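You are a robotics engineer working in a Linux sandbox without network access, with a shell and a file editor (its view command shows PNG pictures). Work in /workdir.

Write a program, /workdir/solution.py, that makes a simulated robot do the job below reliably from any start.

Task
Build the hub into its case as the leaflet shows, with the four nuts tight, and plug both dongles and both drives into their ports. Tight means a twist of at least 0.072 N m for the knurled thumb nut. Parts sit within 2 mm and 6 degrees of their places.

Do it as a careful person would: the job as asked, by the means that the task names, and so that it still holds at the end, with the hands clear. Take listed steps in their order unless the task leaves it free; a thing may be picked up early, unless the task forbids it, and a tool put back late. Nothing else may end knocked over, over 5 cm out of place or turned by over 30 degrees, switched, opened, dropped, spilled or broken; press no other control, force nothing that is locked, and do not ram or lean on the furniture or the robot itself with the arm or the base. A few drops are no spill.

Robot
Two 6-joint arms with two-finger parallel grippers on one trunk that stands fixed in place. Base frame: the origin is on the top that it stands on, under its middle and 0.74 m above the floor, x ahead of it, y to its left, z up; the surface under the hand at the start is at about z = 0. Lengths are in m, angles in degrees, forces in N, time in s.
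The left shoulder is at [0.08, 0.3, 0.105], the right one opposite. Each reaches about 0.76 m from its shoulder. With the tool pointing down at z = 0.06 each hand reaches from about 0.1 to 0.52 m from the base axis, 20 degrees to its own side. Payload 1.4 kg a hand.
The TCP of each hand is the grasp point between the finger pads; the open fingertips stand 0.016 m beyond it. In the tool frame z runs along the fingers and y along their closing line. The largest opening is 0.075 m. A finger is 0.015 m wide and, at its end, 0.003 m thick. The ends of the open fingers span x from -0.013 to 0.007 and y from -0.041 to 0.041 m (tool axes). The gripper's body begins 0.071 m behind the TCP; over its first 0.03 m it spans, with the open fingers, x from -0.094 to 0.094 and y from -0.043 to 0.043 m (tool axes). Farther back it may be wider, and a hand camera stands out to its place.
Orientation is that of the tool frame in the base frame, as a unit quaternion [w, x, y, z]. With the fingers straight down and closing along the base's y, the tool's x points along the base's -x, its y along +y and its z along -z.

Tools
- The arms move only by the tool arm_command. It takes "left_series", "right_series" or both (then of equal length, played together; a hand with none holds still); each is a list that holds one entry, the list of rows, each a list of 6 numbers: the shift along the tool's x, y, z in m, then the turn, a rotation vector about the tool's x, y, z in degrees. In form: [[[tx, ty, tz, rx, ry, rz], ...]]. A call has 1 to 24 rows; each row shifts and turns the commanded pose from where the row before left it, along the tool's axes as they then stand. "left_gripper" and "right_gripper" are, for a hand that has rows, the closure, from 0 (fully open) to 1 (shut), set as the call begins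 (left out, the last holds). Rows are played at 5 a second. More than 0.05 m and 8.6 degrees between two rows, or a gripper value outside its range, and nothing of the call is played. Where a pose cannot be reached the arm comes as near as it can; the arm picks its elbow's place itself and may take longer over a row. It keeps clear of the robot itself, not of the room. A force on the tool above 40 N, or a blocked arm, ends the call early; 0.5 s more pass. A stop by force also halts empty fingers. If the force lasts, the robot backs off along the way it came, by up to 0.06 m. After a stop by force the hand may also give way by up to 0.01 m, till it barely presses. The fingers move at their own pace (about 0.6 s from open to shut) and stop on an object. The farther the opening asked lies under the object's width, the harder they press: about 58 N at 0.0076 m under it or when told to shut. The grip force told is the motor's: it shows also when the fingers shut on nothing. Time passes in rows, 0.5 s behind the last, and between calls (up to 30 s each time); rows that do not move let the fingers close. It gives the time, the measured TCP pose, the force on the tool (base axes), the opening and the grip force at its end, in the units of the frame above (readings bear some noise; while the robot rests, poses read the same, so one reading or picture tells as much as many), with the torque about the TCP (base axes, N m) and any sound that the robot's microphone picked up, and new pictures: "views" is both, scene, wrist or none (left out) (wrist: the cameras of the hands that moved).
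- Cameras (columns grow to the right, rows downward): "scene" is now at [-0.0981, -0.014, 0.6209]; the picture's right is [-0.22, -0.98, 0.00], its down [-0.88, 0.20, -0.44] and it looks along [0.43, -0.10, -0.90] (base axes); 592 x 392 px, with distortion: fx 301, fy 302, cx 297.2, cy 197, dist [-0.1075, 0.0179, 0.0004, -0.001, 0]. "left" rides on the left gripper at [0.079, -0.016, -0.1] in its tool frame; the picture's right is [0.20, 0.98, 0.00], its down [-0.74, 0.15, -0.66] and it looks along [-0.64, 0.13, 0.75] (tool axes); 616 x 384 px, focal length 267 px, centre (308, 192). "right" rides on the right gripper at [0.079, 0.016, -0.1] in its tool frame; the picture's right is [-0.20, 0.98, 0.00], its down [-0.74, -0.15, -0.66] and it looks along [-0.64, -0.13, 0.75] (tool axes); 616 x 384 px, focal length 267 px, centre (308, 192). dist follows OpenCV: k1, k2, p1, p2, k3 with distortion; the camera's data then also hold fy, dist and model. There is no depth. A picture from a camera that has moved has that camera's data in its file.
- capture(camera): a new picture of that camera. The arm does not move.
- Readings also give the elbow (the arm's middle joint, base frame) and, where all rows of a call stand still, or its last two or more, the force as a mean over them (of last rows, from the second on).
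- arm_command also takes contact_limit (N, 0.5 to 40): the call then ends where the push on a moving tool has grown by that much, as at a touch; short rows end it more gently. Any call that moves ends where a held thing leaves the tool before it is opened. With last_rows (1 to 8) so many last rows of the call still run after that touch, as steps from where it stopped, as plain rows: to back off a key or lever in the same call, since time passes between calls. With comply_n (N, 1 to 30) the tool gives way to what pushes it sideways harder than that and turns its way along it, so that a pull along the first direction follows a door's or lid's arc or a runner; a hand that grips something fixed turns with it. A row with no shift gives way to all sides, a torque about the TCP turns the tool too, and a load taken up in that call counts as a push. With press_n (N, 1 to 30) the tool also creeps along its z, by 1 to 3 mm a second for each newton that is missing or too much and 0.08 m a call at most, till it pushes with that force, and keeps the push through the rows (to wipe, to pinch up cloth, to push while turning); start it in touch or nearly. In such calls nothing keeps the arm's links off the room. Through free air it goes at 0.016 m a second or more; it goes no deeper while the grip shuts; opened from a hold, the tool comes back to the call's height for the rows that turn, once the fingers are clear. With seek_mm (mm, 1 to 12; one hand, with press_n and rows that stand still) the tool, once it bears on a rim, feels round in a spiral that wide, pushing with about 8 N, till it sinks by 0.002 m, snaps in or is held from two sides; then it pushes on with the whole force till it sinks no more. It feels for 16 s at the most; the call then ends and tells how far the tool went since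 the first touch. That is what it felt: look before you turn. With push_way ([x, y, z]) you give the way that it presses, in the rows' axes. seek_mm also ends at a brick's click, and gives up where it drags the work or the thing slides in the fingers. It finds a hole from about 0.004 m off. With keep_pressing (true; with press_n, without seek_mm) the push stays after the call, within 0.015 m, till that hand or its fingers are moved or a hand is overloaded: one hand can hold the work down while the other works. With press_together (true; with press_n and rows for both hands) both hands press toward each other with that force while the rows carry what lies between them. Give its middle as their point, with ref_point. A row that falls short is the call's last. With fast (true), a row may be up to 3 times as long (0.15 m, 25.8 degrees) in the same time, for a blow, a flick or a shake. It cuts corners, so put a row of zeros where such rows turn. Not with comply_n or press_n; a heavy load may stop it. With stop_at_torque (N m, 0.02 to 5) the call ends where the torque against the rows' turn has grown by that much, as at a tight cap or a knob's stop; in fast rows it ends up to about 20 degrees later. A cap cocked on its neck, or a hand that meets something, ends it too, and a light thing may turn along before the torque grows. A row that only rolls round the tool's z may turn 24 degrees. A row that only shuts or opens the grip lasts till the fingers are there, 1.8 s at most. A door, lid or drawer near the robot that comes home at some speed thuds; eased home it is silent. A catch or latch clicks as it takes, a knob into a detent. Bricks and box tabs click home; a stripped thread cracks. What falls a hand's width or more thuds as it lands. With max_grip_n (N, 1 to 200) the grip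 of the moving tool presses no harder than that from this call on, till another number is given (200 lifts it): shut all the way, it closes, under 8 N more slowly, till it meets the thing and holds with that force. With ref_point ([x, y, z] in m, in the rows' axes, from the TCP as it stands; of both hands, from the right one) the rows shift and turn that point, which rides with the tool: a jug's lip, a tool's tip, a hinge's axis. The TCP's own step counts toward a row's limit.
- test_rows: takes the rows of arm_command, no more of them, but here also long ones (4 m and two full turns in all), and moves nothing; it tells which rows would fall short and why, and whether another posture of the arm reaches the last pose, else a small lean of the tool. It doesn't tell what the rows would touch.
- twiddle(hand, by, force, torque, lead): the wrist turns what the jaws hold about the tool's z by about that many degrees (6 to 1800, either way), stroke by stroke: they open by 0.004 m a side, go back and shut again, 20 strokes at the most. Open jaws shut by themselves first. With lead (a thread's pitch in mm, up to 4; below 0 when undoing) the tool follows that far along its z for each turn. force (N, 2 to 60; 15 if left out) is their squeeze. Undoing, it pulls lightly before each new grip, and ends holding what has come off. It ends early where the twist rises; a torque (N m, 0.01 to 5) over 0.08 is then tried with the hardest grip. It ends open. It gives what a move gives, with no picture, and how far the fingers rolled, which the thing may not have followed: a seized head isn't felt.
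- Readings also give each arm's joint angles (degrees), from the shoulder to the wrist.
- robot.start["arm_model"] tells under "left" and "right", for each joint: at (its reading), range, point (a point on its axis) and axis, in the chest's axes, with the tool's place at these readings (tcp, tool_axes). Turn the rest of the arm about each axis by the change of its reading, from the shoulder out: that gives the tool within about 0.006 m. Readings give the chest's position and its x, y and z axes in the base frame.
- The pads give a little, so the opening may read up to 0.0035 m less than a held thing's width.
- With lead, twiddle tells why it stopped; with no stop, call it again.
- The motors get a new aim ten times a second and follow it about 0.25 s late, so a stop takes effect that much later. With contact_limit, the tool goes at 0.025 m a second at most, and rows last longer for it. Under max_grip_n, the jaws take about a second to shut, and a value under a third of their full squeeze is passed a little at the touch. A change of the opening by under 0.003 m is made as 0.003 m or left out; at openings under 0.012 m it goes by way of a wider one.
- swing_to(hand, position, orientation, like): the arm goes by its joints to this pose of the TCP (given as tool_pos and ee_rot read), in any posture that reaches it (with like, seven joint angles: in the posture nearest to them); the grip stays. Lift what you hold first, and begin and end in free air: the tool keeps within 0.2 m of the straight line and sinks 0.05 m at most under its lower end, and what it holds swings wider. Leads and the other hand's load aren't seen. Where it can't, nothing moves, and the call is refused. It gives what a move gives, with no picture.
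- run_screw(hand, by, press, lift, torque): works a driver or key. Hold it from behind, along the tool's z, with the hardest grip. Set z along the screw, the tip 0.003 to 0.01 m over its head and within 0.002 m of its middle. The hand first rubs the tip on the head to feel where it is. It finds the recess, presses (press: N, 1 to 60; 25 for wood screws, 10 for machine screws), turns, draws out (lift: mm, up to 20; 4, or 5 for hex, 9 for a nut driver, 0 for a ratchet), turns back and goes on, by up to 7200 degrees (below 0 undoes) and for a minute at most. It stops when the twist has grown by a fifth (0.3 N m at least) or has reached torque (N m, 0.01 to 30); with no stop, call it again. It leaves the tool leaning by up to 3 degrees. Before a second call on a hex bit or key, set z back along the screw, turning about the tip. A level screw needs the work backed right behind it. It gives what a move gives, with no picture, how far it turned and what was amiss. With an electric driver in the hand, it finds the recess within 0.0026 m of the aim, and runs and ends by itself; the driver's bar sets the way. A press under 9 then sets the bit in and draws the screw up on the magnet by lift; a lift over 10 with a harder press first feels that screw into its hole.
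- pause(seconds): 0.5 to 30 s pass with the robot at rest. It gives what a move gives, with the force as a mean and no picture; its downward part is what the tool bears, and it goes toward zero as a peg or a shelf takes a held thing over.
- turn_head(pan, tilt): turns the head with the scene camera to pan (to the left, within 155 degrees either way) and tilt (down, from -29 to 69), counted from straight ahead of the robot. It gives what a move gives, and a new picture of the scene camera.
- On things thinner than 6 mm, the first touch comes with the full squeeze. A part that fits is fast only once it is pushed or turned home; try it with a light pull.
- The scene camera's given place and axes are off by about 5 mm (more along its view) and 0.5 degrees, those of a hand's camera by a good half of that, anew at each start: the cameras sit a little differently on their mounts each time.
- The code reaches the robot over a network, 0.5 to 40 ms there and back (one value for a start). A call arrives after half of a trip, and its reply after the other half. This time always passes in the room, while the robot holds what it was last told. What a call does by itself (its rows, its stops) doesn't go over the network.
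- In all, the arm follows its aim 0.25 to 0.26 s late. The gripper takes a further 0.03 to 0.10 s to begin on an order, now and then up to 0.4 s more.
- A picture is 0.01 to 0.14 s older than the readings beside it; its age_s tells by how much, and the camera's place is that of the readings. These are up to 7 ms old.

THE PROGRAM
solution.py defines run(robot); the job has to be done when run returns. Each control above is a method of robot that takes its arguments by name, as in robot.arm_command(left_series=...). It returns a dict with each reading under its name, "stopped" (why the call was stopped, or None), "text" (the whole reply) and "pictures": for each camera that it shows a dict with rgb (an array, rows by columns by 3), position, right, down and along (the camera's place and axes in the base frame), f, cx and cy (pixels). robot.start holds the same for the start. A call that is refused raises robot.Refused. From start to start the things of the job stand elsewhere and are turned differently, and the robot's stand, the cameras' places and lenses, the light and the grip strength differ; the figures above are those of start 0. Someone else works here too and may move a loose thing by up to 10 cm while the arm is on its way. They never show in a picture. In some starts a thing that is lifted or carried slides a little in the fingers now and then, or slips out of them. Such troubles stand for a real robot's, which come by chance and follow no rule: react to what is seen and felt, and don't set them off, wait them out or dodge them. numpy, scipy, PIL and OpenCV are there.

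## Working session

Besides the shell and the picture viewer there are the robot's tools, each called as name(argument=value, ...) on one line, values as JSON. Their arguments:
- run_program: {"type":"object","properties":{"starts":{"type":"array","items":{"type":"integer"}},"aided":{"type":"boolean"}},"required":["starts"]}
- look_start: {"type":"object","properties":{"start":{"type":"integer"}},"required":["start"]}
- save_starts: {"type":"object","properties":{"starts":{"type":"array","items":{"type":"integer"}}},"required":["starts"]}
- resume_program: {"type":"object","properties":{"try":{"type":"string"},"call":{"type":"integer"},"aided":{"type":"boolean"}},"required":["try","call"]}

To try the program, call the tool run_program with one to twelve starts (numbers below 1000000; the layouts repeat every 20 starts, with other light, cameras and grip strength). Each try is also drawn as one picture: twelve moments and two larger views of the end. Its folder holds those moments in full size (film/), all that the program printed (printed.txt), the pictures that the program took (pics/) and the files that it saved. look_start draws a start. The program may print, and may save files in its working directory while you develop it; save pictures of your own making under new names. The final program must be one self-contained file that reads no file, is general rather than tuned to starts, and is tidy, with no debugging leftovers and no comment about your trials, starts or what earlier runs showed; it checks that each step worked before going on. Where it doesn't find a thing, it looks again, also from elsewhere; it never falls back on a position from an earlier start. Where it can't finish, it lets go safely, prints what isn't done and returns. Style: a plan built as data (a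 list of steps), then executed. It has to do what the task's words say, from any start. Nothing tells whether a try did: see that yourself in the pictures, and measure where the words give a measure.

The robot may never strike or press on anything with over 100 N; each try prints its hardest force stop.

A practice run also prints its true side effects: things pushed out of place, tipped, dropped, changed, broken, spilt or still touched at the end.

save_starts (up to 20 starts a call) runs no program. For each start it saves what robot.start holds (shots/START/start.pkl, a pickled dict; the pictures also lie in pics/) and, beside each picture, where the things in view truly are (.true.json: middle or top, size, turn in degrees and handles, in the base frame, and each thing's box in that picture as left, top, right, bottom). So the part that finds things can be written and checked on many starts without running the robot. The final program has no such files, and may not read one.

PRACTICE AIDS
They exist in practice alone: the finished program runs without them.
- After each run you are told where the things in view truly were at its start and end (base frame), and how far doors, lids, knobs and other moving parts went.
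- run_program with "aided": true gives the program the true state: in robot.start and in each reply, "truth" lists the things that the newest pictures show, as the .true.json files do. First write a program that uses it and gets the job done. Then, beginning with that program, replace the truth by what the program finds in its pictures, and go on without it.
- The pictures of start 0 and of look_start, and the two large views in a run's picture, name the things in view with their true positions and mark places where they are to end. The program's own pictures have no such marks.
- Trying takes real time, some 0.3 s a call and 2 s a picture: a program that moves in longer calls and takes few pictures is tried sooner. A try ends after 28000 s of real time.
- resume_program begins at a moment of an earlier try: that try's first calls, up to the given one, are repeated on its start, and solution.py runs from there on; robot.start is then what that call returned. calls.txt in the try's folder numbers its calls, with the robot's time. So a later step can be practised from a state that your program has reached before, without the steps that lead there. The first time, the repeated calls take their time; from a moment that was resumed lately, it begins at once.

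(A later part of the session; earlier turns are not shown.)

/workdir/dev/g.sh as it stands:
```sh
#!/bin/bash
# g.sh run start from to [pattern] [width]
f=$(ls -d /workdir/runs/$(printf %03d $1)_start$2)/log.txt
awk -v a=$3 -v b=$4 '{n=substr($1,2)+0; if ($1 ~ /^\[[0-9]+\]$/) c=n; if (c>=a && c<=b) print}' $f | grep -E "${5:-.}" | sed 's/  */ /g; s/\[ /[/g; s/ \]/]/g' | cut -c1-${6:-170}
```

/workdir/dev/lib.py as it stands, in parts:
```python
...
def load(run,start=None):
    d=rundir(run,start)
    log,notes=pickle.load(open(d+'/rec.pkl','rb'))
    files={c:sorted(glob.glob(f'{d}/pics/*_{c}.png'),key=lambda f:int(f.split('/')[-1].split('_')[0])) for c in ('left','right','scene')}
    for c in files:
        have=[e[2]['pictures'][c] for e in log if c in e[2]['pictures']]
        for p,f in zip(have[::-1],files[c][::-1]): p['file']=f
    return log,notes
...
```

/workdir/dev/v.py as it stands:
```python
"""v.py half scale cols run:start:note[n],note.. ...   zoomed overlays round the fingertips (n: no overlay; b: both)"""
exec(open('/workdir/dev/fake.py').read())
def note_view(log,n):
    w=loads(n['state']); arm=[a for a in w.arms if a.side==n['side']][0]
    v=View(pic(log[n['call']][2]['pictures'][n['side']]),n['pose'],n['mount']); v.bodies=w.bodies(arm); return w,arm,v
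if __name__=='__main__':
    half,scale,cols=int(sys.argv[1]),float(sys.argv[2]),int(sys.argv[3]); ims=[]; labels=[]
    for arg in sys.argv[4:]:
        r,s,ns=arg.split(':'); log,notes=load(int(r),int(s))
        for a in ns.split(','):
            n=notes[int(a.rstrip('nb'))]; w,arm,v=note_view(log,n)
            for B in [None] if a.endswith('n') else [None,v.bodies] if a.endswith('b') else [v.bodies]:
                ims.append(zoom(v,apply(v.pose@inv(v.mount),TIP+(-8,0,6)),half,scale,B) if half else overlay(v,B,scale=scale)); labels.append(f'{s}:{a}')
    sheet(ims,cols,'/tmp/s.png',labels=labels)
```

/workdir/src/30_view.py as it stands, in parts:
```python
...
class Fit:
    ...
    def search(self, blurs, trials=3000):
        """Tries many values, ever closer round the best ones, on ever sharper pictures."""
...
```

```bash
cd /workdir; cat src/30_view.py; cat dev/harness.py
```

```text
# ---------------------------------------------------------------- pictures


def tone(rgb):
    """Log brightness and two log colour ratios: their differences do not depend on the light."""
    logs = np.log(np.asarray(rgb, np.float32) + 12)
    return np.stack([logs.mean(-1), logs[..., 0] - logs[..., 1], logs[..., 2] - logs[..., 1]], -1)


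GAMMA = 2.0
TONE_TRUST = 1 / np.array([0.3, 0.12, 0.12]) ** 2


class Outline:
    """Points on the visible edges of bodies, each with the change of tone expected across it."""

    def __init__(self, owner, points, along, contrast, side):
        self.owner, self.points, self.along, self.contrast, self.side = owner, points, along, contrast, side

    def pick(self, keep):
        return Outline(*(field[keep] for field in (self.owner, self.points, self.along, self.contrast, self.side)))


class View:
    """One picture, with the camera's pose in the world and (for a hand camera) on its tool."""

    def __init__(self, picture, pose=None, mount=None):
        self.rgb = np.asarray(picture['rgb'], np.float32)
        self.size = np.array(self.rgb.shape[1::-1])
        self.focal = np.array([picture['f'], picture.get('fy', picture['f'])])
        self.centre = np.array([picture['cx'], picture['cy']]) - 0.5
        if np.any(picture.get('dist', 0)):
            lens = np.array([[self.focal[0], 0, self.centre[0]], [0, self.focal[1], self.centre[1]], [0, 0, 1]])
            self.rgb = cv2.undistort(self.rgb, lens, np.array(picture['dist'], float))
        axes = Rotation.from_matrix(np.c_[picture['right'], picture['down'], picture['along']]).as_matrix()
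        self.given = frame(axes, 1000 * np.array(picture['position']))
        self.pose = self.given if pose is None else pose
        self.mount, self.placed, self.bodies = mount, False, []

    def relative(self, body):
        return inv(self.mount if body.held else self.pose) @ body.pose

    def pixels(self, points):
        return points[..., :2] / np.maximum(points[..., 2:], 1e-3) * self.focal + self.centre

    def rays(self, pixels):
        return np.concatenate([(pixels - self.centre) / self.focal, np.ones(pixels.shape[:-1] + (1,))], -1)

    def on_level(self, pixels, height):
        """Where the pixels' rays meet a level plane."""
        rays = self.rays(pixels) @ self.pose[:3, :3].T
        return self.pose[:3, 3] + rays * (height - self.pose[2, 3]) / np.minimum(rays[..., 2:], -1e-6)

    def inside(self, pixels, margin=0):
        return np.all((pixels >= margin) & (pixels <= self.size - 1 - margin), axis=-1)

    def sample(self, pixels, image=None):
        pixels = pixels.astype(np.float32)
        image = self.rgb if image is None else image
        return cv2.remap(image, pixels[..., 0], pixels[..., 1], cv2.INTER_LINEAR, borderMode=cv2.BORDER_REPLICATE)

    def cast(self, bodies, pixels):
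        """Depth, colour and index of the body that the model shows at each pixel."""
        depth, colour, owner = np.full(len(pixels), np.inf), np.zeros((len(pixels), 3)), np.full(len(pixels), -1)
        rays, (u, v) = self.rays(pixels), pixels.T.copy()
        for index, body in enumerate(bodies):
            pose = self.relative(body)
            origin = inv(pose)[:3, 3]
            for solid in body.solids:
                corners = apply(pose, solid.points)
                if corners[:, 2].max() < 1:
                    continue
                near = np.arange(len(pixels))
                if corners[:, 2].min() > 1:
                    spots = self.pixels(corners)
                    (left, top), (right, bottom) = spots.min(0), spots.max(0)
                    near = np.flatnonzero((u >= left) & (u <= right) & (v >= top) & (v <= bottom))
                if len(near):
                    found, paint = solid.cast(origin, rays[near] @ pose[:3, :3])
                    nearer = found < depth[near]
                    near = near[nearer]
                    depth[near], colour[near], owner[near] = found[nearer], paint[nearer], index
        return depth, colour, owner

    def outline(self, bodies, wanted, spacing=3.0, gap=2.0):
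        """The edges of the `wanted` bodies that should show clearly, given all `bodies`."""
        parts = []
        for index, body in enumerate(bodies):
            if body not in wanted:
                continue
            pose = self.relative(body)
            origin = inv(pose)[:3, 3]
            ends = []
            for solid in body.solids:
                if solid.sharp:
                    front = (solid.planes[:, :3] @ origin + solid.planes[:, 3] > 0)[solid.sides]
                    ends.append(solid.ends[(front[:, 0] != front[:, 1]) | (front.all(1) & solid.painted)])
            if not ends:
                continue
            ends = np.concatenate(ends)
            along = ends[:, 1] - ends[:, 0]
            cuts = np.ceil(np.linalg.norm(along, axis=1) / 12).astype(int)
            edge = np.repeat(np.arange(len(ends)), cuts)
            along = along[edge] / cuts[edge, None]
            first = ends[edge, 0] + along * (np.arange(len(edge)) - (np.cumsum(cuts) - cuts)[edge])[:, None]
            a, b = apply(pose, first), apply(pose, first + along)
            length = np.linalg.norm(self.pixels(a) - self.pixels(b), axis=1)
            length *= (np.minimum(a[:, 2], b[:, 2]) > 15) & self.inside(self.pixels((a + b) / 2), -40)
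            total = np.cumsum(length)
            marks = np.arange(spacing / 2, total[-1], spacing)
            edge = np.searchsorted(total, marks)
            points = first[edge] + along[edge] * (1 - (total[edge] - marks) / length[edge])[:, None]
            parts.append((np.full(len(edge), index), points, unit(along[edge])))
        if not parts:
            parts = [(np.zeros(0, int), np.zeros((0, 3)), np.zeros((0, 3)))]
        owner, points, along = (np.concatenate(field) for field in zip(*parts))
        line = Outline(owner, points, along, np.zeros((len(owner), 3)), np.ones(len(owner)))
        spots, normals, placed = self.place(bodies, line)
        offsets = np.array([-gap, -0.3, 0.3, gap])
        probes = spots[:, None] + offsets[:, None] * normals[:, None]
        depth, colour, _ = self.cast(bodies, probes.reshape(-1, 2))
        depth, colour = depth.reshape(-1, 4) - placed[:, 2:], colour.reshape(-1, 4, 3)
        line.contrast = tone(colour[:, 2]) - tone(colour[:, 1])
        line.side = np.where(np.abs(depth[:, 1]) < np.abs(depth[:, 2]), 1.0, -1.0)
        seen = (depth[:, 1:3].min(1) > -1.5) & (np.abs(depth[:, 1:3]).min(1) < 2.5) & np.isfinite(depth).all(1)
        clean = np.all((colour[:, 0] == colour[:, 1]) & (colour[:, 2] == colour[:, 3]), axis=1)
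        return line.pick(seen & clean & (line.contrast ** 2 @ TONE_TRUST > 1.35) & self.inside(spots, 3))

    def place(self, bodies, line):
        """Where the outline's points fall in the picture, the normals there, and the points in camera axes."""
        poses = np.array([self.relative(body) for body in bodies])[line.owner]
        points = np.einsum('nij,nj->ni', poses[:, :3, :3], line.points) + poses[:, :3, 3]
        spots = self.pixels(points)
        tangent = unit(self.pixels(points + 0.1 * np.einsum('nij,nj->ni', poses[:, :3, :3], line.along)) - spots)
        return spots, tangent[:, ::-1] * (1, -1), points

    def edges(self, spots, normals, contrast, reach):
        """How far along each normal the expected edge lies, and how clear it is (0 to 1)."""
        if not len(spots):
            return np.zeros(0), np.zeros(0)
        steps = np.arange(-reach - 3, reach + 3.01, 0.5)
        probes = spots[:, None] + steps[:, None] * normals[:, None]
        aside = (normals[:, ::-1] * (0.7, -0.7))[:, None]
        profile = (self.sample(probes - aside) + self.sample(probes + aside)) / 2
        tones = tone(profile)
        change = tones[:, 8:-4] - tones[:, 4:-8]
        match = np.einsum('nsk,nk->ns', change, contrast * TONE_TRUST) / (contrast ** 2 @ TONE_TRUST)[:, None]
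        peak = np.zeros(match.shape, bool)
        peak[:, 1:-1] = (match[:, 1:-1] >= match[:, :-2]) & (match[:, 1:-1] > match[:, 2:])
        merit = np.clip(match, 0, 0.6) * peak * np.exp(-0.5 * (steps[6:-6] / reach) ** 2)
        best, rows = merit.argmax(1), np.arange(len(spots))
        window = np.maximum(profile[rows[:, None], best[:, None] + np.arange(2, 11)], 0) ** GAMMA
        slope = np.einsum('nsk,nk->ns', np.diff(window, axis=1), window[:, -2] - window[:, 1])
        slope = np.maximum(slope - 0.2 * slope.max(1, keepdims=True), 0) + 1e-9
        offset = steps[best + 6] + slope @ np.arange(-1.75, 2, 0.5) / slope.sum(1)
        clear = np.clip(match[rows, best] * peak[rows, best] / 0.3 - 0.4, 0, 1)
        return offset, clear * self.inside(spots + offset[:, None] * normals, 2)

    def agreement(self, spots, normals, contrast, blur):
        """How well the picture shows the expected edges at spots (trials by points), up to 1 for each."""
        tones = tone(cv2.GaussianBlur(self.rgb, (0, 0), blur))
        change = self.sample(spots + 1.7 * blur * normals, tones) - self.sample(spots - 1.7 * blur * normals, tones)
        match = np.einsum('tnk,nk->tn', change, contrast * TONE_TRUST) / (contrast ** 2 @ TONE_TRUST)
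        return np.clip(match / 0.6, -0.3, 1) * self.inside(spots, 2)


class Fit:
    """Moves the view or bodies until the outlines of the `wanted` bodies lie on the edges in the picture.

    `free` maps each thing that may move to how far it may be off: six deviations along and about its own
    axes, or several mixtures of these as columns. `values` holds the moves found, in units of these deviations.
    """

    def __init__(self, view, bodies, wanted, free, reaches=(3, 2, 1.5), search=(), spacing=3.0, gap=1.5):
        self.view, self.bodies, self.wanted, self.gap = view, bodies, wanted, gap
        self.poses = {thing: thing.pose for thing in free}
        self.roots = [spread if np.ndim(spread) == 2 else np.diag(spread)[:, np.flatnonzero(spread)] for spread in free.values()]
        self.values = np.zeros(sum(root.shape[1] for root in self.roots))
        if search:
            self.search(search)
        for reach in reaches:
            self.refine(reach, spacing)

    def put(self, values):
        first = 0
        for (thing, pose), root in zip(self.poses.items(), self.roots):
            thing.pose = pose @ twist(root @ values[first:first + root.shape[1]])
            first += root.shape[1]

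    def undo(self):
        self.put(0 * self.values)

    def linearise(self, spacing):
        """The outline, its spots and normals in the picture, and how the spots move with the values."""
        line = self.view.outline(self.bodies, self.wanted, spacing, self.gap)
        spots, normals, _ = self.view.place(self.bodies, line)
        slopes = np.zeros((len(self.values),) + spots.shape)
        for k, nudge in enumerate(0.01 * np.eye(len(self.values))):
            self.put(self.values + nudge)
            slopes[k] = (self.view.place(self.bodies, line)[0] - spots) / 0.01
        self.put(self.values)
        return line, spots, normals, slopes

    def search(self, blurs, trials=3000):
        """Tries many values, ever closer round the best ones, on ever sharper pictures."""
        line, spots, normals, slopes = self.linearise(2.0)
        if not len(spots):
            return
        some = slice(None, None, len(spots) // 150 + 1)
        spots, normals, contrast, slopes = spots[some], normals[some], line.contrast[some], slopes[:, some]
        effect, ways = np.linalg.eigh(np.einsum('ank,bnk->ab', slopes, slopes) / len(spots))
        dice, best, stride = np.random.default_rng(0), np.zeros((1, len(effect))), np.full(len(effect), 1.3)
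        for blur in blurs:
            tried = best[dice.integers(len(best), size=trials)] + (dice.normal(size=(trials, len(effect))) * stride) @ ways.T
            tried = np.vstack([best, tried])
            score = self.view.agreement(spots + np.tensordot(tried, slopes, 1), normals, contrast, blur).mean(1)
            best = tried[np.argsort(0.004 * (tried ** 2).sum(1) - score)[:12]]
            stride = np.minimum(0.5, 0.6 * blur / np.sqrt(np.abs(effect) + 1e-9))
        self.values = best[0]
        self.put(self.values)

    def refine(self, reach, spacing):
        line, spots, normals, slopes = self.linearise(spacing)
        offset, clear = self.view.edges(spots, normals, line.contrast, reach)
        slopes = np.einsum('ank,nk->na', slopes, normals)
        step = np.zeros(len(self.values))
        for scale in np.geomspace(reach, max(reach / 4, 0.45), 6):
            weight = clear / (1 + ((offset - slopes @ step) / scale) ** 2) ** 2 / 0.5 ** 2 * spacing / 3
            information = (slopes.T * weight) @ slopes + np.eye(len(step))
            step = np.linalg.solve(information, (slopes.T * weight) @ offset - self.values)
        self.values, self.covariance = self.values + step, np.linalg.inv(information)
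        self.put(self.values)
        self.owner, self.good = line.owner, (np.abs(offset - slopes @ step) < 0.8) & (clear > 0.3)
        self.share = self.good.sum() / (len(self.good) + 3)
        self.holds = self.share >= min(0.4, 0.2 + 20 / (len(self.good) + 3))




# ================================================================ development harness
import pickle as _pk, io as _io, base64 as _b64, zlib as _zl, time as _time, traceback as _tb
np.set_printoptions(precision=2, suppress=True, linewidth=200)
_G = globals()
_NAMES = ['Solid', 'Body', 'Part', 'Kind', 'Arm', 'Chain', 'Bench', 'Worker', 'View', 'Move', 'SHORT', 'LONG', 'NUT', 'HUB', 'COVER', 'DONGLE', 'RED_DRIVE', 'BLUE_DRIVE']
def _table():
    t = {n: _G[n] for n in _NAMES}
    for n in _NAMES[10:]: t[n + '.s'] = _G[n].solids
    for s in SIGNS: t['F%d' % s] = FINGERS[s]
    return t
def dumps(obj):
    ids = {id(v): k for k, v in _table().items()}
    class P(_pk.Pickler):
        def persistent_id(s, o):
            if type(o).__name__ in ('Rec', 'Fake'): return 'robot'
            return ids.get(id(o))
    f = _io.BytesIO(); P(f).dump(obj); return _zl.compress(f.getvalue())
def loads(data, robot=None):
    t = dict(_table(), robot=robot)
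    class U(_pk.Unpickler):
        def persistent_load(s, k): return t[k]
    w = U(_io.BytesIO(_zl.decompress(data))).load(); [a.__dict__.setdefault(k, v) for a in w.arms for k, v in dict(mate=w.arms[a is w.arms[0]], push=np.zeros(3), heard='', sign=1 if a.side == 'left' else -1).items()]; return w
class Rec:
    def __init__(s, robot):
        s._r = robot; s.start = robot.start; s.Refused = robot.Refused
        s.log = [('start', {}, s._slim(robot.start))]; s.notes = []; s.lines = []; s.base = 0
    def _slim(s, r):
        d = dict(r); d['pictures'] = {k: {a: b for a, b in p.items() if a != 'rgb'} for k, p in r.get('pictures', {}).items()}
        return d
    def __getattr__(s, name):
        f = getattr(s._r, name)
        def g(**k):
            r = f(**k); s.log.append((name, k, s._slim(r)))
            odd = [f'{key}: {r[key]}' for key in r if not key.startswith(('left_', 'right_', 'chest', 'head', 'left joints', 'right joints')) and key not in ('text', 'pictures', 'truth', 'clock', 'stopped', 'taken')]
            if odd or r.get('stopped'): say('   !', name, r.get('stopped'), odd)
            return r
        return g
    def save(s):
        _pk.dump((s.log, s.notes), open('rec.pkl', 'wb')); open('log.txt', 'w').write('\n'.join(s.lines) + '\n')
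REC = None
def say(*a):
    if REC is not None: REC.lines.append(f'[{REC.base + len(REC.log) - 1}] ' + ' '.join(str(round(float(x), 2)) if isinstance(x, (float, np.floating)) else str(x) for x in a))
def wrap(cls, name, before=None, after=None):
    if not hasattr(cls, name): return
    f = getattr(cls, name)
    def g(self, *a, **k):
        if REC is None: return f(self, *a, **k)
        if before: before(self, *a, **k)
        try: r = f(self, *a, **k)
        except Trouble as e:
            if not getattr(e, 'told', 0): say('  TROUBLE in', name, ':', e); e.told = 1
            raise
        if after: after(self, r, *a, **k)
        return r
    setattr(cls, name, g)
LAST = {}
def _fit_done(self, r, view, bodies, wanted, free, *a, **k):
    LAST['fit'] = self
wrap(Fit, '__init__', after=_fit_done)
def _moved(fit):
    return ' '.join(str(twist_of(inv(p) @ t.pose)) for t, p in fit.poses.items())
def snap(self, arm, view, tag):
    last = max(i for i, e in enumerate(REC.log) if arm.side in e[2]['pictures'])
    REC.notes.append(dict(tag=tag, call=last, side=arm.side, pose=view.pose, mount=view.mount, state=dumps(self)))
def _looked(self, view, arm, *a, **k):
    f = LAST['fit']; say('    look', arm.side, 'note', len(REC.notes), 'placed' if view.placed else 'NOT PLACED', 'share', f.share, 'n', len(f.good), _moved(f)); snap(self, arm, view, 'look')
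wrap(Bench, 'look', after=_looked)
_locate = locate
def locate(view, part, *a):
    f = _locate(view, part, *a)
    import sys
    if REC is not None and sys._getframe(1).f_code.co_name in ('pick', 'confirm', 'screw'):
        self = sys._getframe(1).f_locals['self']; arm = [a for a in self.arms if a.mount is view.mount][0]
        say('    locate', part.kind.name, 'note', len(REC.notes), 'share', f.share, 'n', len(f.good), part.pose[:3, 3], _moved(f))
        keep = self.loose; self.loose = keep + [part] * (part not in keep); snap(self, arm, view, 'locate'); self.loose = keep
    return f
def _loaded(self, r, arm, view, *a, **k):
    f = r; say('    load', 'note', len(REC.notes), 'share', f.share, 'n', len(f.good), arm.load and arm.load.pose[:3, 3], _moved(f)); snap(self, arm, view, 'load')
wrap(Worker, 'check_load', after=_loaded)
def _yt(T): return np.array([heading(-T[:3, 0]), np.degrees(np.arctan2(-T[2, 0], -T[2, 2]))])
wrap(Worker, 'pick', before=lambda s, m: say('  pick', m.part.kind.name, m.arm.side, m.part.pose[:3, 3], 'lean', lean_of(m.part.pose), 'yaw,tilt', _yt(m.part.pose @ m.grasp), '->', m.goal[:3, 3], _yt(m.goal @ m.grasp), 'merit', m.merit))
wrap(Arm, 'approach', after=lambda s, r, goal, *a, **k: say('    approached', s.miss(goal), 'trim', s.trim))
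wrap(Arm, 'grip', after=lambda s, r, w, *a, **k: say('    grip', w, s.width, REC.log[-1][2][s.side + '_finger_force']))
wrap(Arm, 'find_mount', after=lambda s, r: say('  mount', s.side, s.mount[:3, 3], LAST['fit'].share))
wrap(Bench, 'get_bearings', after=lambda s, r, arm: say('  errors', arm.errors[:24]))
for _n in ('fly', 'put_down', 'stack', 'screw', 'plug_in', 'fetch', 'stopover', 'find', 'pick', 'clear_hands'): wrap(Worker, _n)
RESUME = None
def checkpoint(worker, index):
    say('CHECKPOINT', index); open(f'state_{index}_{REC.base + len(REC.log) - 1}.bin', 'wb').write(dumps(worker))
def dev_run(robot):
    if RESUME:
        first, REC.base, data = RESUME; worker = loads(_b64.b64decode(data), robot); first = FIRST or first
    else:
        first = 0; worker = Worker(robot); worker.prepare()
    say('MISSING', [k.name for k, _ in worker.missing])
    try:
        for index, step in list(enumerate(PLAN))[first:STOP]:
            checkpoint(worker, index); say('STEP', index, step[0], step[1].name, step[2][:3, 3])
            worker.carry_out(*step)
        checkpoint(worker, STOP or 18)
    finally:
        if STOP is None: worker.finish()
STOP = FIRST = None
def run(robot):
    global REC
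    REC = Rec(robot); t = _time.process_time()
    try: dev_run(REC)
    except Trouble as e: say('ENDED', e)
    except Exception: say(_tb.format_exc()[-900:])
    say('cpu', _time.process_time() - t); REC.save(); print('\n'.join([l for l in REC.lines if 'RETRY' in l or 'ENDED' in l or 'Error' in l or 'MISSING [\'' in l][-6:] + [l for l in REC.lines if 'STEP' in l][-1:])[-600:])
```

```bash
cd /workdir; dev/g.sh 32 31 195 290 . 150 | grep -v 'stops so far' | head -70
```

```text
[195] grip 4.7 6.0 51.3
[197] look right note 70 placed share 0.74 n 414 [-0.3 -0.25 0.07 -0.18 0.03 0.] [-0.02 -0.09 0. 0. 0. -0.16]
[197] load note 71 share 0.5 n 23 [0.73 0.01 12.55] [0.02 0.1 -0. 0.07 -0.02 -0.]
[201] look right note 72 placed share 0.83 n 406 [0.31 0.11 -0.23 0.08 -0. -0.06] [0.45 0.04 0. 0. 0. 0.02]
[201] load note 73 share 0.53 n 27 [0.69 0.03 12.54] [-0.02 0.04 0.01 -0.01 0. -0.]
[202] approached [-0.33 0.02 0.2] trim [-0.64 0.16 -1.28]
[202] peck 0.0 0.0
[203] pecked [0.22 0.36 7.76] [0.4 0.11 1.]
[204] down [-0.07 0.45 -0.55] [-0.3 -0.2 0.6]
[205] grip 14.4 14.4 0.0
[208] look right note 74 placed share 0.86 n 454 [0.21 -0.01 -0.41 0.08 -0.11 0.04] [0.45 0.06 0. 0. 0. 0.04]
[208] locate short spacer note 75 share 0.91 n 30 [-33.07 23.49 35.9] [-0.11 0.04 0.4 0. 0. 0.]
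[208] confirm 0.91 30 [-0.11 0.04 0.4]
[208] CHECKPOINT 2
[208] STEP 2 stack short spacer [23.4 -23.4 4.]
[208] pick short spacer right [-115. -141. 19.] lean 0.0 yaw,tilt [105. 5.] -> [13.4 -23.4 35.5] [-0. 5.] merit -2.15
[210] look right note 76 placed share 0.83 n 481 [0.81 -0.03 0.08 0.13 0.15 0.07] [0.34 0.1 0. 0. 0. 0.01]
[210] locate short spacer note 77 share 0.74 n 32 [-114.53 -141.14 19.] [0.47 -0.14 0. 0. 0. 0.]
[216] grip 4.7 6.4 49.9
[218] look right note 78 placed share 0.81 n 466 [0.82 0.13 0.34 0.03 -0. 0.04] [0.32 0.04 0. 0. 0. 0.18]
[218] load note 79 share 0.55 n 28 [0.62 0.01 12.04] [0.06 -0.28 -0.01 -0.07 -0.02 0.]
[222] look right note 80 placed share 0.87 n 841 [0.04 -0.43 -0.64 -0. -0.12 -0.04] [0.38 0.01 0. 0. 0. -0.14]
[222] load note 81 share 0.45 n 26 [0.63 0.04 12.07] [-0.02 -0.02 -0.03 -0.02 -0.01 -0.]
[224] approached [-0.34 -0.17 -1.36] trim [0.18 -0.61 -1.53]
[224] peck 0.0 0.0
[225] pecked [-0.54 -0.24 8.27] [-0.89 -0.41 0.9]
[226] down [-0.47 -0.03 -0.63] [0.4 -0.19 0.4]
[227] grip 14.4 14.0 0.1
[230] look right note 82 placed share 0.86 n 883 [-0.22 -0.49 -0.11 0.06 -0.07 -0.05] [0.46 0.03 0. 0. 0. -0.14]
[230] locate short spacer note 83 share 0.86 n 33 [13.85 -23.54 35.95] [0.05 -0.12 0.45 0. 0. 0.]
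[230] confirm 0.86 33 [0.05 -0.12 0.45]
[230] CHECKPOINT 3
[230] STEP 3 stack short spacer [23.4 23.4 4.]
[232] look right note 84 placed share 0.69 n 540 [-0.51 -0.52 0.37 0.01 -0.09 0.01] [-0.17 -0.09 0. 0. 0. -0.19]
[235] look right note 85 placed share 0.76 n 552 [0.16 -0.27 -0.08 0.09 -0.07 0.1] [0.01 -0.18 0. 0. 0. 0.23]
[237] look right note 86 placed share 0.68 n 560 [-0.19 -0.25 -0.13 0.07 -0.1 -0.1] [-0.1 -0.07 0. 0. 0. 0.04]
[239] look right note 87 placed share 0.74 n 591 [0.25 -0.62 -0.26 -0.15 0.09 -0.04] [-0.05 0.22 0. 0. 0. -0.22]
[241] look right note 88 placed share 0.6 n 572 [-0.13 -0. 0.17 0.05 -0.04 -0.] [-0.06 0.04 0. 0. 0. -0.02]
[243] look right note 89 placed share 0.61 n 584 [0.89 0.69 0.59 0.03 -0.12 0.25] [-0.28 0.44 0. 0. 0. -0.25]
[246] look right note 90 placed share 0.65 n 523 [0.33 -0.29 0.34 -0.01 0.09 0.08] [-0.03 -0. 0. 0. 0. 0.]
[248] look right note 91 placed share 0.61 n 239 [-0.05 0.27 0.29 -0.02 -0.04 0.04] [-0.08 -0.06 0. 0. 0. -0.03]
[250] look right note 92 placed share 0.79 n 618 [-0.23 0.23 0.46 -0.03 -0.19 -0.15] [-0.04 0.11 0. 0. 0. -0.23]
[252] look right note 93 placed share 0.55 n 484 [-0.04 -0.16 0.12 0.08 -0.17 -0.] [-0.02 -0.31 0. 0. 0. -0.23]
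[254] look right note 94 placed share 0.55 n 625 [0.3 -0.08 0.34 -0.05 0.05 0.04] [-0.28 0.02 0. 0. 0. 0.22]
[256] look right note 95 placed share 0.81 n 649 [-0.49 0.15 -0.04 -0.02 -0.08 -0.09] [-0.11 0.17 0. 0. 0. -0.15]
[259] look right note 96 placed share 0.74 n 648 [-0.36 0.44 0.14 -0.01 -0.15 -0.17] [0.04 -0. 0. 0. 0. -0.05]
[261] look right note 97 placed share 0.65 n 514 [0.44 -0.29 0.1 -0.03 0.04 0.11] [0.01 -0. 0. 0. 0. -0.02]
[263] look right note 98 placed share 0.82 n 619 [-0.24 0.01 0.22 -0.08 -0.16 -0.14] [-0.03 0.1 0. 0. 0. -0.17]
[265] look right note 99 placed share 0.65 n 516 [0.17 -0.22 0.18 -0.01 0.05 0.02] [-0.05 -0. 0. 0. 0. 0.05]
[267] look right note 100 placed share 0.56 n 489 [-0.39 0.12 0.12 -0.06 -0.11 -0.09] [-0.28 0.32 0. 0. 0. 0.14]
[270] look right note 101 placed share 0.59 n 601 [0.16 -0.04 0.38 -0.01 -0.11 0.] [-0.13 -0.56 0. 0. 0. -0.28]
[272] look right note 102 placed share 0.64 n 520 [0.39 -0.28 0.02 0.04 0.05 -0.] [-0.05 -0.01 0. 0. 0. 0.02]
[274] look right note 103 placed share 0.8 n 624 [-0.3 -0. 0.2 -0.12 -0.11 -0.08] [-0.02 0.16 0. 0. 0. -0.2]
[277] look right note 104 placed share 0.54 n 588 [-0.12 0.03 0.78 -0.23 -0.03 0.08] [0.17 -0.03 0. 0. 0. -0.09]
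[280] look right note 105 placed share 0.78 n 698 [0.15 0.07 0.26 -0.07 0.08 0.06] [-0.17 0.13 0. 0. 0. -0.09]
[280] TROUBLE in find : the short spacer is not to be found
[280] RETRY the short spacer is not to be found
[284] look right note 106 placed share 0.58 n 458 [0.07 0.16 0.17 -0.04 -0.12 0.17] [-0.02 0.05 0. 0. 0. -0.1]
[288] look right note 107 placed share 0.72 n 690 [0.51 0.3 0.06 -0.22 0.03 0.1] [-0.34 -0.46 0. 0. 0. 0.02]
```

```bash
cd /workdir; dev/g.sh 32 31 150 200 . 150 | grep -v 'stops so far' | grep -v ' look ' | head -60; echo; for s in 26 29; do echo == $s; grep -E 'STEP|RETRY|TROUBLE|confirm|!' runs/032_start$s/log.txt | grep -v 'stops so far' | head -30 | cut -c1-200; done
```

```text
[163] pick short spacer left [-115. 141. 19.] lean 0.0 yaw,tilt [-60. 10.] -> [-33.4 -23.4 35.5] [-135. 10.] merit -3.49
[168] locate short spacer note 61 share 0.75 n 37 [-114.4 140.87 19.] [0.6 -0.13 0. 0. 0. 0.]
[171] grip 4.7 6.0 50.9
[173] load note 63 share 0.43 n 20 [-0.31 -0.02 12.33] [0.19 -0.36 0. -0. -0. 0.]
[177] load note 65 share 0.46 n 21 [-0.33 -0.01 12.31] [0.01 -0.01 0.02 0.05 0.03 -0.]
[181] approached [-0.5 -1.19 0.91] trim [0.09 0.6 -2.59]
[181] peck 0.0 0.0
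[182] pecked [-0.83 -0.12 8.63] [-1.01 0.99 1.]
[183] down [-1.27 -0.13 -0.6] [-3.09 6.76 -0.2]
[184] grip 14.0 14.0 0.7
[187] locate short spacer note 67 share 0.89 n 24 [-32.95 -23.69 35.87] [0.19 -0.14 0.37 0. 0. 0.]
[187] confirm 0.89 24 [0.19 -0.14 0.37]
[187] CHECKPOINT 1
[187] STEP 1 stack short spacer [-23.4 23.4 4.]
[187] pick short spacer right [-115. 105. 19.] lean 0.0 yaw,tilt [75. 10.] -> [-33.4 23.4 35.5] [90. 10.] merit -2.08
[192] locate short spacer note 69 share 0.86 n 41 [-114.5 104.96 19.] [0.5 -0.04 0. 0. 0. 0.]
[195] grip 4.7 6.0 51.3
[197] load note 71 share 0.5 n 23 [0.73 0.01 12.55] [0.02 0.1 -0. 0.07 -0.02 -0.]

== 26
[152] STEP 0 stack short spacer [-23.4 -23.4   4. ]
[173]    confirm 0.68 28 [-0.07 -0.05  0.6 ]
[173] STEP 1 stack short spacer [-23.4  23.4   4. ]
[205]    confirm 0.88 23 [ 0.21 -0.05 -0.19]
[205] STEP 2 stack short spacer [ 23.4 -23.4   4. ]
[218]    ! arm_command stopped in row 5 (left hand): the held thing left the tool; the commanded pose is now the measured one ['stopped in row 5 (left hand): the held thing left the tool; the commande
[218]   TROUBLE in fly : the short spacer has slipped out of the fingers
[218] RETRY the short spacer has slipped out of the fingers
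[305]    confirm 0.76 31 [-0.05  0.35 -0.17]
[305] STEP 3 stack short spacer [23.4 23.4  4. ]
[354]   TROUBLE in find : the short spacer is not to be found
[354] RETRY the short spacer is not to be found
[463]   TROUBLE in find : the short spacer is not to be found
[463] RETRY the short spacer is not to be found
[569]   TROUBLE in find : the short spacer is not to be found
[569] RETRY the short spacer is not to be found
[677]   TROUBLE in find : the short spacer is not to be found
[677] RETRY the short spacer is not to be found
[788]   TROUBLE in find : the short spacer is not to be found
[788] RETRY the short spacer is not to be found
[899]   TROUBLE in find : the short spacer is not to be found
[899] RETRY the short spacer is not to be found
[999]   TROUBLE in find : the short spacer is not to be found
[999] RETRY the short spacer is not to be found
== 29
[115] STEP 0 stack short spacer [-23.4 -23.4   4. ]
[127]    ! arm_command stopped in row 17 (left hand): the held thing left the tool; the commanded pose is now the measured one ['stopped in row 17 (left hand): the held thing left the tool; the comman
[127]   TROUBLE in fly : the short spacer has slipped out of the fingers
[127] RETRY the short spacer has slipped out of the fingers
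[199]   TROUBLE in pick : the short spacer is not where it was
[199] RETRY the short spacer is not where it was
[221]    ! arm_command None ['right hand out of reach, approached as far as the arm can: row 17 (row 17: joint 6 at its end (1 is at the shoulder); short by 0.001 m and 5.0 degrees)']
[222]   TROUBLE in fly : the right arm did not get through
[223]    ! arm_command None ['right hand out of reach, approached as far as the arm can: row 10 (row 10: joint 6 at its end (1 is at the shoulder); short by 0.002 m and 3.0 degrees)']
[224]   TROUBLE in fly : the right arm did not get through
[229]    ! arm_command None ['right hand out of reach, approached as far as the arm can: row 16 (row 16: joint 6 at its end (1 is at the shoulder); short by 0.001 m and 4.0 degrees)']
[230]   TROUBLE in fly : the right arm did not get through
[231]    ! arm_command None ['right hand out of reach, approached as far as the arm can: row 9 (row 9: joint 6 at its end (1 is at the shoulder); short by 0.002 m and 5.0 degrees)']
[232]   TROUBLE in fly : the right arm did not get through
[239]    ! arm_command None ['right hand out of reach, approached as far as the arm can: row 9 (row 9: joint 6 at its end (1 is at the shoulder); short by 0.002 m and 4.0 degrees)']
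[240]   TROUBLE in fly : the right arm did not get through
[275]    confirm 0.8 32 [ 0.14 -0.02  0.64]
[275] STEP 1 stack short spacer [-23.4  23.4   4. ]
[296]    confirm 0.92 34 [-0.15 -0.06  0.64]
[296] STEP 2 stack short spacer [ 23.4 -23.4   4. ]
[355]   TROUBLE in find : the short spacer is not to be found
[355] RETRY the short spacer is not to be found
[465]   TROUBLE in find : the short spacer is not to be found
[465] RETRY the short spacer is not to be found
[573]   TROUBLE in find : the short spacer is not to be found
[573] RETRY the short spacer is not to be found
[684]   TROUBLE in find : the short spacer is not to be found
[684] RETRY the short spacer is not to be found
[796]   TROUBLE in find : the short spacer is not to be found
[796] RETRY the short spacer is not to be found
```

```bash
cd /workdir; dev/g.sh 32 31 60 163 . 150 | grep -v 'stops so far' | grep -v ' look ' | head -40; cat dev/tr.py; cat > dev/where.py <<'E'
# where.py run start regex : how true places of matching things change over the run (world frame)
import sys,pickle,re,glob,numpy as np
run,start,pat=sys.argv[1:4]
d='/workdir/runs/%03d_start%s'%(int(run),start)
log,notes=pickle.load(open(d+'/rec.pkl','rb'))
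last={}
for i,(n,k,r) in enumerate(log):
    for t in r.get('truth') or []:
        pass
print([ (type(r.get('truth'))) for n,k,r in log[:2]])
print(log[0][2]['truth'] if not isinstance(log[0][2]['truth'],list) else log[0][2]['truth'][:3])
E
python dev/where.py 32 31 x | cut -c1-1500
```

```text
[66] identify long spacer [-144.07 112.22 16.25] | 0 0.48 0.84 [-144.62 109.3] 0 | 90 0.11 0.36 [-144.71 107.42] -4
[73] identify nut [-36.19 -133.39 14.75] | 0 0.49 0.78 [-37.82 -130.88] 0 | 56 0.33 0.41 [-38.48 -130.27] 60 | 90 0.43 0.39 [-36.67 -131.08] -89 | 180
[81] identify nut [-6.58 -80.25 14.75] | 0 0.91 0.89 [-9.07 -78.77] 0 | 56 0.69 0.46 [-8.83 -80.51] 9 | 90 0.84 0.50 [-8.97 -79.5] -172 | 180 0.70 0.5
[88] identify nut [-25.85 -180.17 14.75] | 0 0.87 0.83 [-27.81 -176.99] 0 | 56 0.71 0.42 [-28. -176.17] 7 | 90 0.79 0.39 [-28.12 -176.55] 23 | 180 0.6
[97] identify nut [136.93 -193.23 14.75] | 0 0.94 0.89 [134.8 -191.7] 0 | 56 0.72 0.45 [135.72 -193.09] 27 | 90 0.87 0.45 [134.02 -190.76] 37 | 180 0.
[97] MISSING []
[97] CHECKPOINT 0
[97] STEP 0 stack short spacer [-23.4 -23.4 4.]
[97] pick short spacer right [-115. -105. 19.] lean 0.0 yaw,tilt [105. 5.] -> [-33.4 -23.4 35.5] [165. 5.] merit -1.33
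[100] locate short spacer note 35 share 0.88 n 37 [-114.86 -105.06 19.] [0.14 -0.06 0. 0. 0. 0.]
[103] grip 4.7 6.0 47.6
[105] load note 37 share 0.67 n 21 [-1.57 -0.03 13.48] [-0.58 2.26 0.06 -0.17 -0.04 -0.]
[107] ! arm_command stopped in row 7 (right hand): the held thing left the tool; the commanded pose is now the measured one ['stopped in row 7 (right 
[107] TROUBLE in fly : the short spacer has slipped out of the fingers
[107] RETRY the short spacer has slipped out of the fingers
[163] pick short spacer left [-115. 141. 19.] lean 0.0 yaw,tilt [-60. 10.] -> [-33.4 -23.4 35.5] [-135. 10.] merit -3.49
"""tr.py run start from to : truth of the held part beside the estimate, at each look"""
exec(open('/workdir/dev/v.py').read().rsplit("\nif __"+"name__",1)[0])
NAMES={'nut':'knurled thumb nut','dongle':'short dongle','red drive':'long drive','blue drive':'long drive','hub':'soldered hub','cover':'case cover'}
def truths(log,call):
    T=log[call][2].get('truth') or []
    for c in range(call,-1,-1):
        b=[t for t in log[c][2].get('truth') or [] if 'board' in t['name']]
        if b: break
    return [dict(t,c=1000*(np.array(t['centre'])-np.array(b[0]['centre'])*(1,1,0))) for t in T if 'centre' in t], b[0]
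if __name__=='__main__':
    log,notes=load(int(sys.argv[1]),int(sys.argv[2]))
    for k,n in enumerate(notes):
        if int(sys.argv[3])<=n['call']<=int(sys.argv[4]) and n['tag']=='load':
            w=loads(n['state']); arm=[a for a in w.arms if a.side==n['side']][0]; P=n['pose']@inv(n['mount'])@arm.load.pose; kind=arm.load.kind
            mid=apply(P,((kind.front+4)/2,0,0) if kind.front else (0,0,0)); T,b=truths(log,n['call'])
            t=min((t for t in T if t['name']==NAMES.get(kind.name,kind.name)),key=lambda t:np.linalg.norm(t['c']-mid),default=None)
            print(n['call'],k,kind.name,'est',mid,'lean %.1f'%lean_of(P),'| true-est',t and (t['c']-mid),t and (t.get('tilt'),t.get('yaw',t.get('turn'))),'board',b['centre'][:2])
[<class 'list'>, <class 'list'>]
[{'name': 'soldered hub', 'centre': [0.271, 0.08, 0.028], 'size': [0.054, 0.054, 0.007], 'yaw': -90.0, 'tilt': 0, 'foot_top_z': [0.024, 0.031]}, {'name': 'case cover', 'centre': [0.271, -0.19, 0.026], 'size': [0.058, 0.058, 0.003], 'yaw': -90.0, 'tilt': 0, 'foot_top_z': [0.024, 0.027]}, {'name': 'long spacer', 'centre': [0.114, 0.093, 0.003], 'size': [0.008, 0.008, 0.012], 'yaw': 92.0, 'tilt': 90, 'foot_top_z': [-0.001, 0.008]}]
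```

```bash
cd /workdir; cat > dev/where.py <<'E'
"""where.py run start regex [from to]: where matching things truly are, whenever that changes (world frame)"""
import sys,pickle,re,numpy as np
run,start,pat=sys.argv[1:4]
a,b=(int(x) for x in (sys.argv[4:6] or (0,99999)))
log,notes=pickle.load(open('/workdir/runs/%03d_start%s/rec.pkl'%(int(run),start),'rb'))
B=next(t['centre'] for n,k,r in log for t in r.get('truth') or [] if 'board' in t['name'])
seen=[];n=0
for i,(_,k,r) in enumerate(log):
    for t in r.get('truth') or []:
        if re.search(pat,t['name']) and 'centre' in t:
            c=np.round(1000*(np.array(t['centre'])-np.array(B)*(1,1,0))).astype(int)
            if not any(nm==t['name'] and np.abs(c-o).max()<=2 for nm,o in seen):
                seen.append((t['name'],c))
                if a<=i<=b and n<40: print(i,t['name'],c,'tilt',t.get('tilt'),'yaw',t.get('yaw')); n+=1
E
for s in 31 26 29; do echo == $s; python dev/where.py 32 $s 'short spacer|hc base|case bottom|base' 0 1100; done
```

```text
== 31
0 case bottom [-10   0  43] tilt 0 yaw -90.0
9 short spacer [-115  141   19] tilt 0 yaw -90.0
11 short spacer [-115 -105   19] tilt 0 yaw -90.0
14 short spacer [-115  105   19] tilt 0 yaw -90.0
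16 short spacer [-115 -141   19] tilt 0 yaw -90.0
106 short spacer [-115  105   22] tilt 1 yaw -90.0
106 short spacer [-115  141   22] tilt 1 yaw -90.0
106 short spacer [-117 -104   24] tilt 4 yaw -97.0
106 short spacer [-115 -141   22] tilt 1 yaw -90.0
174 short spacer [-115  142   34] tilt 1 yaw -92.0
175 short spacer [-34 -22  73] tilt 0 yaw -166.0
176 short spacer [-34 -23  69] tilt 0 yaw -166.0
180 short spacer [-32 -23  66] tilt 0 yaw -166.0
182 short spacer [-32 -24  55] tilt 0 yaw -166.0
183 short spacer [-32 -24  36] tilt 0 yaw -165.0
198 short spacer [-115  104   31] tilt 1 yaw -89.0
199 short spacer [-34  25  70] tilt 0 yaw -74.0
202 short spacer [-33  24  67] tilt 0 yaw -73.0
203 short spacer [-33  23  56] tilt 0 yaw -73.0
204 short spacer [-33  23  36] tilt 0 yaw -73.0
219 short spacer [-115 -143   35] tilt 1 yaw -84.0
220 short spacer [ 12 -22  74] tilt 1 yaw 171.0
223 short spacer [ 14 -24  69] tilt 1 yaw 171.0
225 short spacer [ 14 -24  56] tilt 1 yaw 171.0
226 short spacer [ 14 -24  36] tilt 1 yaw 170.0
231 short spacer [ 38 -37  87] tilt 29 yaw -150.0
231 short spacer [ -7 -51  84] tilt 29 yaw 124.0
231 short spacer [  7 -89  62] tilt 29 yaw 99.0
231 case bottom [ 23 -66  81] tilt 29 yaw -163.0
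233 short spacer [-134  -66   63] tilt 7 yaw -38.0
233 short spacer [-105 -102   67] tilt 7 yaw -129.0
233 short spacer [-69 -73  71] tilt 7 yaw -150.0
234 short spacer [-140  -76   60] tilt 10 yaw -29.0
234 short spacer [-106 -107   67] tilt 10 yaw -120.0
234 short spacer [-75 -72  71] tilt 10 yaw -141.0
236 short spacer [-157    6   80] tilt 12 yaw -97.0
236 short spacer [-173  -37   71] tilt 12 yaw 172.0
236 short spacer [-129  -52   68] tilt 12 yaw 151.0
238 short spacer [-86 141  96] tilt 30 yaw -97.0
238 short spacer [-101   96   95] tilt 30 yaw 175.0
== 26
0 case bottom [-10   0  43] tilt 0 yaw -90.0
9 short spacer [-115  141   19] tilt 0 yaw -90.0
12 short spacer [-115  105   19] tilt 0 yaw -90.0
18 short spacer [-115 -105   19] tilt 0 yaw -90.0
18 short spacer [-115 -141   19] tilt 0 yaw -90.0
161 short spacer [-117  143   33] tilt 1 yaw -100.0
162 short spacer [-31 -20  75] tilt 0 yaw -159.0
163 short spacer [-31 -20  70] tilt 0 yaw -159.0
166 short spacer [-33 -23  68] tilt 0 yaw -160.0
168 short spacer [-34 -24  57] tilt 1 yaw -160.0
169 short spacer [-33 -24  37] tilt 1 yaw -160.0
184 short spacer [-115 -141   31] tilt 0 yaw -90.0
185 short spacer [-31  22  74] tilt 1 yaw -46.0
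186 short spacer [-31  23  70] tilt 0 yaw -45.0
188 short spacer [-32  22  67] tilt 0 yaw -45.0
190 short spacer [-34  24  64] tilt 0 yaw -45.0
194 short spacer [-34  25  71] tilt 0 yaw -45.0
197 short spacer [-34  25  68] tilt 0 yaw -45.0
200 short spacer [-34  23  52] tilt 1 yaw -45.0
201 short spacer [-33  23  36] tilt 0 yaw -45.0
284 short spacer [-115 -104   32] tilt 1 yaw -88.0
285 short spacer [ 11 -25  74] tilt 0 yaw -28.0
286 short spacer [ 11 -25  70] tilt 0 yaw -28.0
289 short spacer [ 13 -22  64] tilt 0 yaw -27.0
290 short spacer [ 13 -22  68] tilt 0 yaw -27.0
300 short spacer [ 13 -24  55] tilt 0 yaw -27.0
301 short spacer [ 13 -23  37] tilt 0 yaw -27.0
306 short spacer [-88 121  91] tilt 40 yaw 6.0
306 short spacer [-127  135   68] tilt 40 yaw 139.0
306 short spacer [-92  79  71] tilt 40 yaw 125.0
307 short spacer [-97 122  90] tilt 41 yaw -5.0
307 short spacer [-134  142   69] tilt 41 yaw 131.0
307 short spacer [-106   82   67] tilt 41 yaw 118.0
309 short spacer [ 20 138  79] tilt 4 yaw 55.0
309 short spacer [-20 114  76] tilt 4 yaw -171.0
309 short spacer [44 99 79] tilt 4 yaw 172.0
311 short spacer [-15  24  74] tilt 4 yaw 26.0
311 short spacer [-62  22  74] tilt 4 yaw 161.0
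311 short spacer [-13 -22  71] tilt 4 yaw 143.0
313 short spacer [-117   67   89] tilt 13 yaw 166.0
== 29
0 case bottom [-10   0  43] tilt 0 yaw -90.0
12 short spacer [-115  105   19] tilt 0 yaw -90.0
12 short spacer [-115  141   19] tilt 0 yaw -90.0
12 short spacer [-115 -141   19] tilt 0 yaw -90.0
18 short spacer [-115 -105   19] tilt 0 yaw -90.0
126 short spacer [-115  105   23] tilt 1 yaw -90.0
126 short spacer [-116  140   24] tilt 1 yaw -90.0
126 short spacer [-115 -105   23] tilt 1 yaw -90.0
126 short spacer [-115 -141   23] tilt 1 yaw -90.0
127 short spacer [-101    2   19] tilt 0 yaw -77.0
127 short spacer [-264  101    3] tilt 90 yaw 101.0
127 short spacer [ -80 -207   19] tilt 0 yaw -81.0
127 short spacer [ -76 -243   19] tilt 0 yaw -81.0
131 case bottom [ 15 -92  43] tilt 0 yaw -84.0
262 short spacer [ -82 -207   32] tilt 0 yaw -81.0
263 short spacer [  -8 -120   74] tilt 0 yaw -96.0
264 short spacer [  -7 -119   71] tilt 0 yaw -96.0
267 short spacer [  -6 -118   68] tilt 0 yaw -96.0
270 short spacer [  -6 -118   55] tilt 0 yaw -96.0
271 short spacer [  -6 -118   36] tilt 0 yaw -96.0
285 short spacer [-102    0   31] tilt 1 yaw -76.0
286 short spacer [-12 -69  71] tilt 0 yaw 15.0
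287 short spacer [-13 -70  68] tilt 0 yaw 15.0
291 short spacer [-11 -72  55] tilt 0 yaw 15.0
292 short spacer [-11 -72  37] tilt 0 yaw 15.0
297 short spacer [ -38 -198   72] tilt 15 yaw -145.0
297 short spacer [ -58 -158   84] tilt 15 yaw 103.0
299 case bottom [ -68 -190   85] tilt 15 yaw 115.0
300 short spacer [ -40 -229   64] tilt 42 yaw 138.0
300 short spacer [  -1 -212   83] tilt 42 yaw 18.0
300 case bottom [ -33 -209   92] tilt 42 yaw 23.0
302 short spacer [49 -1 79] tilt 24 yaw -166.0
302 short spacer [44 41 98] tilt 24 yaw 90.0
303 case bottom [24 14 95] tilt 24 yaw 98.0
304 short spacer [ -33 -176   65] tilt 7 yaw -49.0
304 short spacer [ -72 -202   68] tilt 7 yaw -153.0
304 case bottom [ -39 -209   71] tilt 7 yaw -146.0
305 short spacer [ -66 -218   60] tilt 2 yaw -18.0
305 short spacer [ -86 -260   60] tilt 2 yaw -122.0
305 case bottom [ -55 -249   66] tilt 2 yaw -115.0
```

```bash
cd /workdir; cat > dev/calls.py <<'E'
"""calls.py run start side from to: readings at each call"""
import sys,pickle,numpy as np
np.set_printoptions(precision=1,suppress=True,linewidth=200)
run,start,side,a,b=sys.argv[1:6]
log,notes=pickle.load(open('/workdir/runs/%03d_start%s/rec.pkl'%(int(run),start),'rb'))
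for i in range(int(a),int(b)+1):
    n,k,r=log[i]
    rows=k.get(side+'_series')
    print(i,n,'rows',len(rows[0]) if rows else '-','g',k.get(side+'_gripper') and round(75*(1-k[side+'_gripper']),1),'t %.1f'%r['clock'],1000*np.array(r[side+'_tool_pos']),'F',np.array(r[side+'_wrist_force']),'w',round(1000*r[side+'_grip_width'],1),r[side+'_finger_force'],r.get('heard',''))
E
python dev/calls.py 32 31 right 98 108; python dev/calls.py 32 31 right 190 199; python dev/calls.py 32 29 left 119 128;  python dev/calls.py 32 26 left 210 219; dev/g.sh 32 29 115 127 'pick|locate|load|grip'; dev/g.sh 32 26 205 218 'pick|locate|load|grip'
```

```text
98 arm_command rows 24 g 15.5 t 288.5 [ 261.3 -175.5   60.9] F [ 1.9  1.1 -0.6] w 16.0 0.1 
99 arm_command rows 24 g 15.5 t 293.8 [ 146.2 -147.4   50.3] F [-0.5 -1.4  1.3] w 16.0 0.0 
190 arm_command rows 24 g 15.5 t 500.3 [294.6 -61.6 100.5] F [-1.9 -3.2 -2.2] w 16.0 0.0 
191 arm_command rows 17 g 15.5 t 504.2 [146.5  60.7  55.7] F [-1.6 -4.6  0.1] w 16.0 0.0 
119 arm_command rows 1 g 15.5 t 355.9 [253.1  77.   56. ] F [-0.5  1.2  0.9] w 16.0 0.1 
210 arm_command rows 10 g None t 550.1 [253.2 145.9  41.6] F [-1.   0.2  0.9] w 14.3 0.0 
211 arm_command rows 9 g None t 552.4 [252.5 146.3  43.4] F [ 0.   1.  -0.5] w 14.3 0.0 
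212 arm_command rows 9 g None t 554.8 [255.4 146.1  44.7] F [-0.4  0.  -0.5] w 14.3 0.0 
213 arm_command rows 11 g None t 557.5 [255.3 148.   34.7] F [ 0.3 -0.1  0.8] w 14.3 0.1 
214 arm_command rows 1 g 4.7 t 558.4 [256.1 148.8  34.4] F [ 2.7 -3.6  1. ] w 5.9 51.0 
215 arm_command rows 3 g None t 560.1 [255.2 147.6  34.2] F [ 1.2 -0.5  2.7] w 6.6 14.8 
[115] pick short spacer left [-115. 141. 19.] lean 0.0 yaw,tilt [-45. 10.] -> [-33.4 -23.4 35.5] [-90. 10.] merit -4.86
[120] locate short spacer note 41 share 0.8 n 42 [-114.32 140.89 19.] [0.68 -0.11 0. 0. 0. 0.]
[123] grip 4.7 6.8 17.0
[125] load note 43 share 0.48 n 26 [-0.13 0.02 13.14] [0.93 -0.91 0.04 0.01 0.01 -0.]
[205] locate short spacer note 75 share 0.88 n 23 [-33.16 23.36 35.31] [0.21 -0.05 -0.19 0. 0. 0.]
[205] pick short spacer left [-115. 105. 19.] lean 0.0 yaw,tilt [-30. 10.] -> [13.4 -23.4 35.5] [-45. 10.] merit -3.25
[209] locate short spacer note 77 share 0.78 n 43 [-114.06 104.38 19.] [0.94 -0.62 0. 0. 0. 0.]
[214] grip 4.7 5.9 51.0
[216] load note 79 share 0.31 n 29 [-0.93 0.01 14.11] [1.63 -0.93 0.05 -0.01 -0.01 0.]Traceback (most recent call last):
  File "/workdir/dev/calls.py", line 9, in <module>
    print(i,n,'rows',len(rows[0]) if rows else '-','g',k.get(side+'_gripper') and round(75*(1-k[side+'_gripper']),1),'t %.1f'%r['clock'],1000*np.array(r[side+'_tool_pos']),'F',np.array(r[side+'_wrist_force']),'w',round(1000*r[side+'_grip_width'],1),r[side+'_finger_force'],r.get('heard',''))
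                                                                                                                              ~^^^^^^^^^
KeyError: 'clock'
Traceback (most recent call last):
  File "/workdir/dev/calls.py", line 9, in <module>
    print(i,n,'rows',len(rows[0]) if rows else '-','g',k.get(side+'_gripper') and round(75*(1-k[side+'_gripper']),1),'t %.1f'%r['clock'],1000*np.array(r[side+'_tool_pos']),'F',np.array(r[side+'_wrist_force']),'w',round(1000*r[side+'_grip_width'],1),r[side+'_finger_force'],r.get('heard',''))
                                                                                                                              ~^^^^^^^^^
KeyError: 'clock'
Traceback (most recent call last):
  File "/workdir/dev/calls.py", line 9, in <module>
    print(i,n,'rows',len(rows[0]) if rows else '-','g',k.get(side+'_gripper') and round(75*(1-k[side+'_gripper']),1),'t %.1f'%r['clock'],1000*np.array(r[side+'_tool_pos']),'F',np.array(r[side+'_wrist_force']),'w',round(1000*r[side+'_grip_width'],1),r[side+'_finger_force'],r.get('heard',''))
                                                                                                                              ~^^^^^^^^^
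KeyError: 'clock'
Traceback (most recent call last):
  File "/workdir/dev/calls.py", line 9, in <module>
    print(i,n,'rows',len(rows[0]) if rows else '-','g',k.get(side+'_gripper') and round(75*(1-k[side+'_gripper']),1),'t %.1f'%r['clock'],1000*np.array(r[side+'_tool_pos']),'F',np.array(r[side+'_wrist_force']),'w',round(1000*r[side+'_grip_width'],1),r[side+'_finger_force'],r.get('heard',''))
                                                                                                                              ~^^^^^^^^^
KeyError: 'clock'
```

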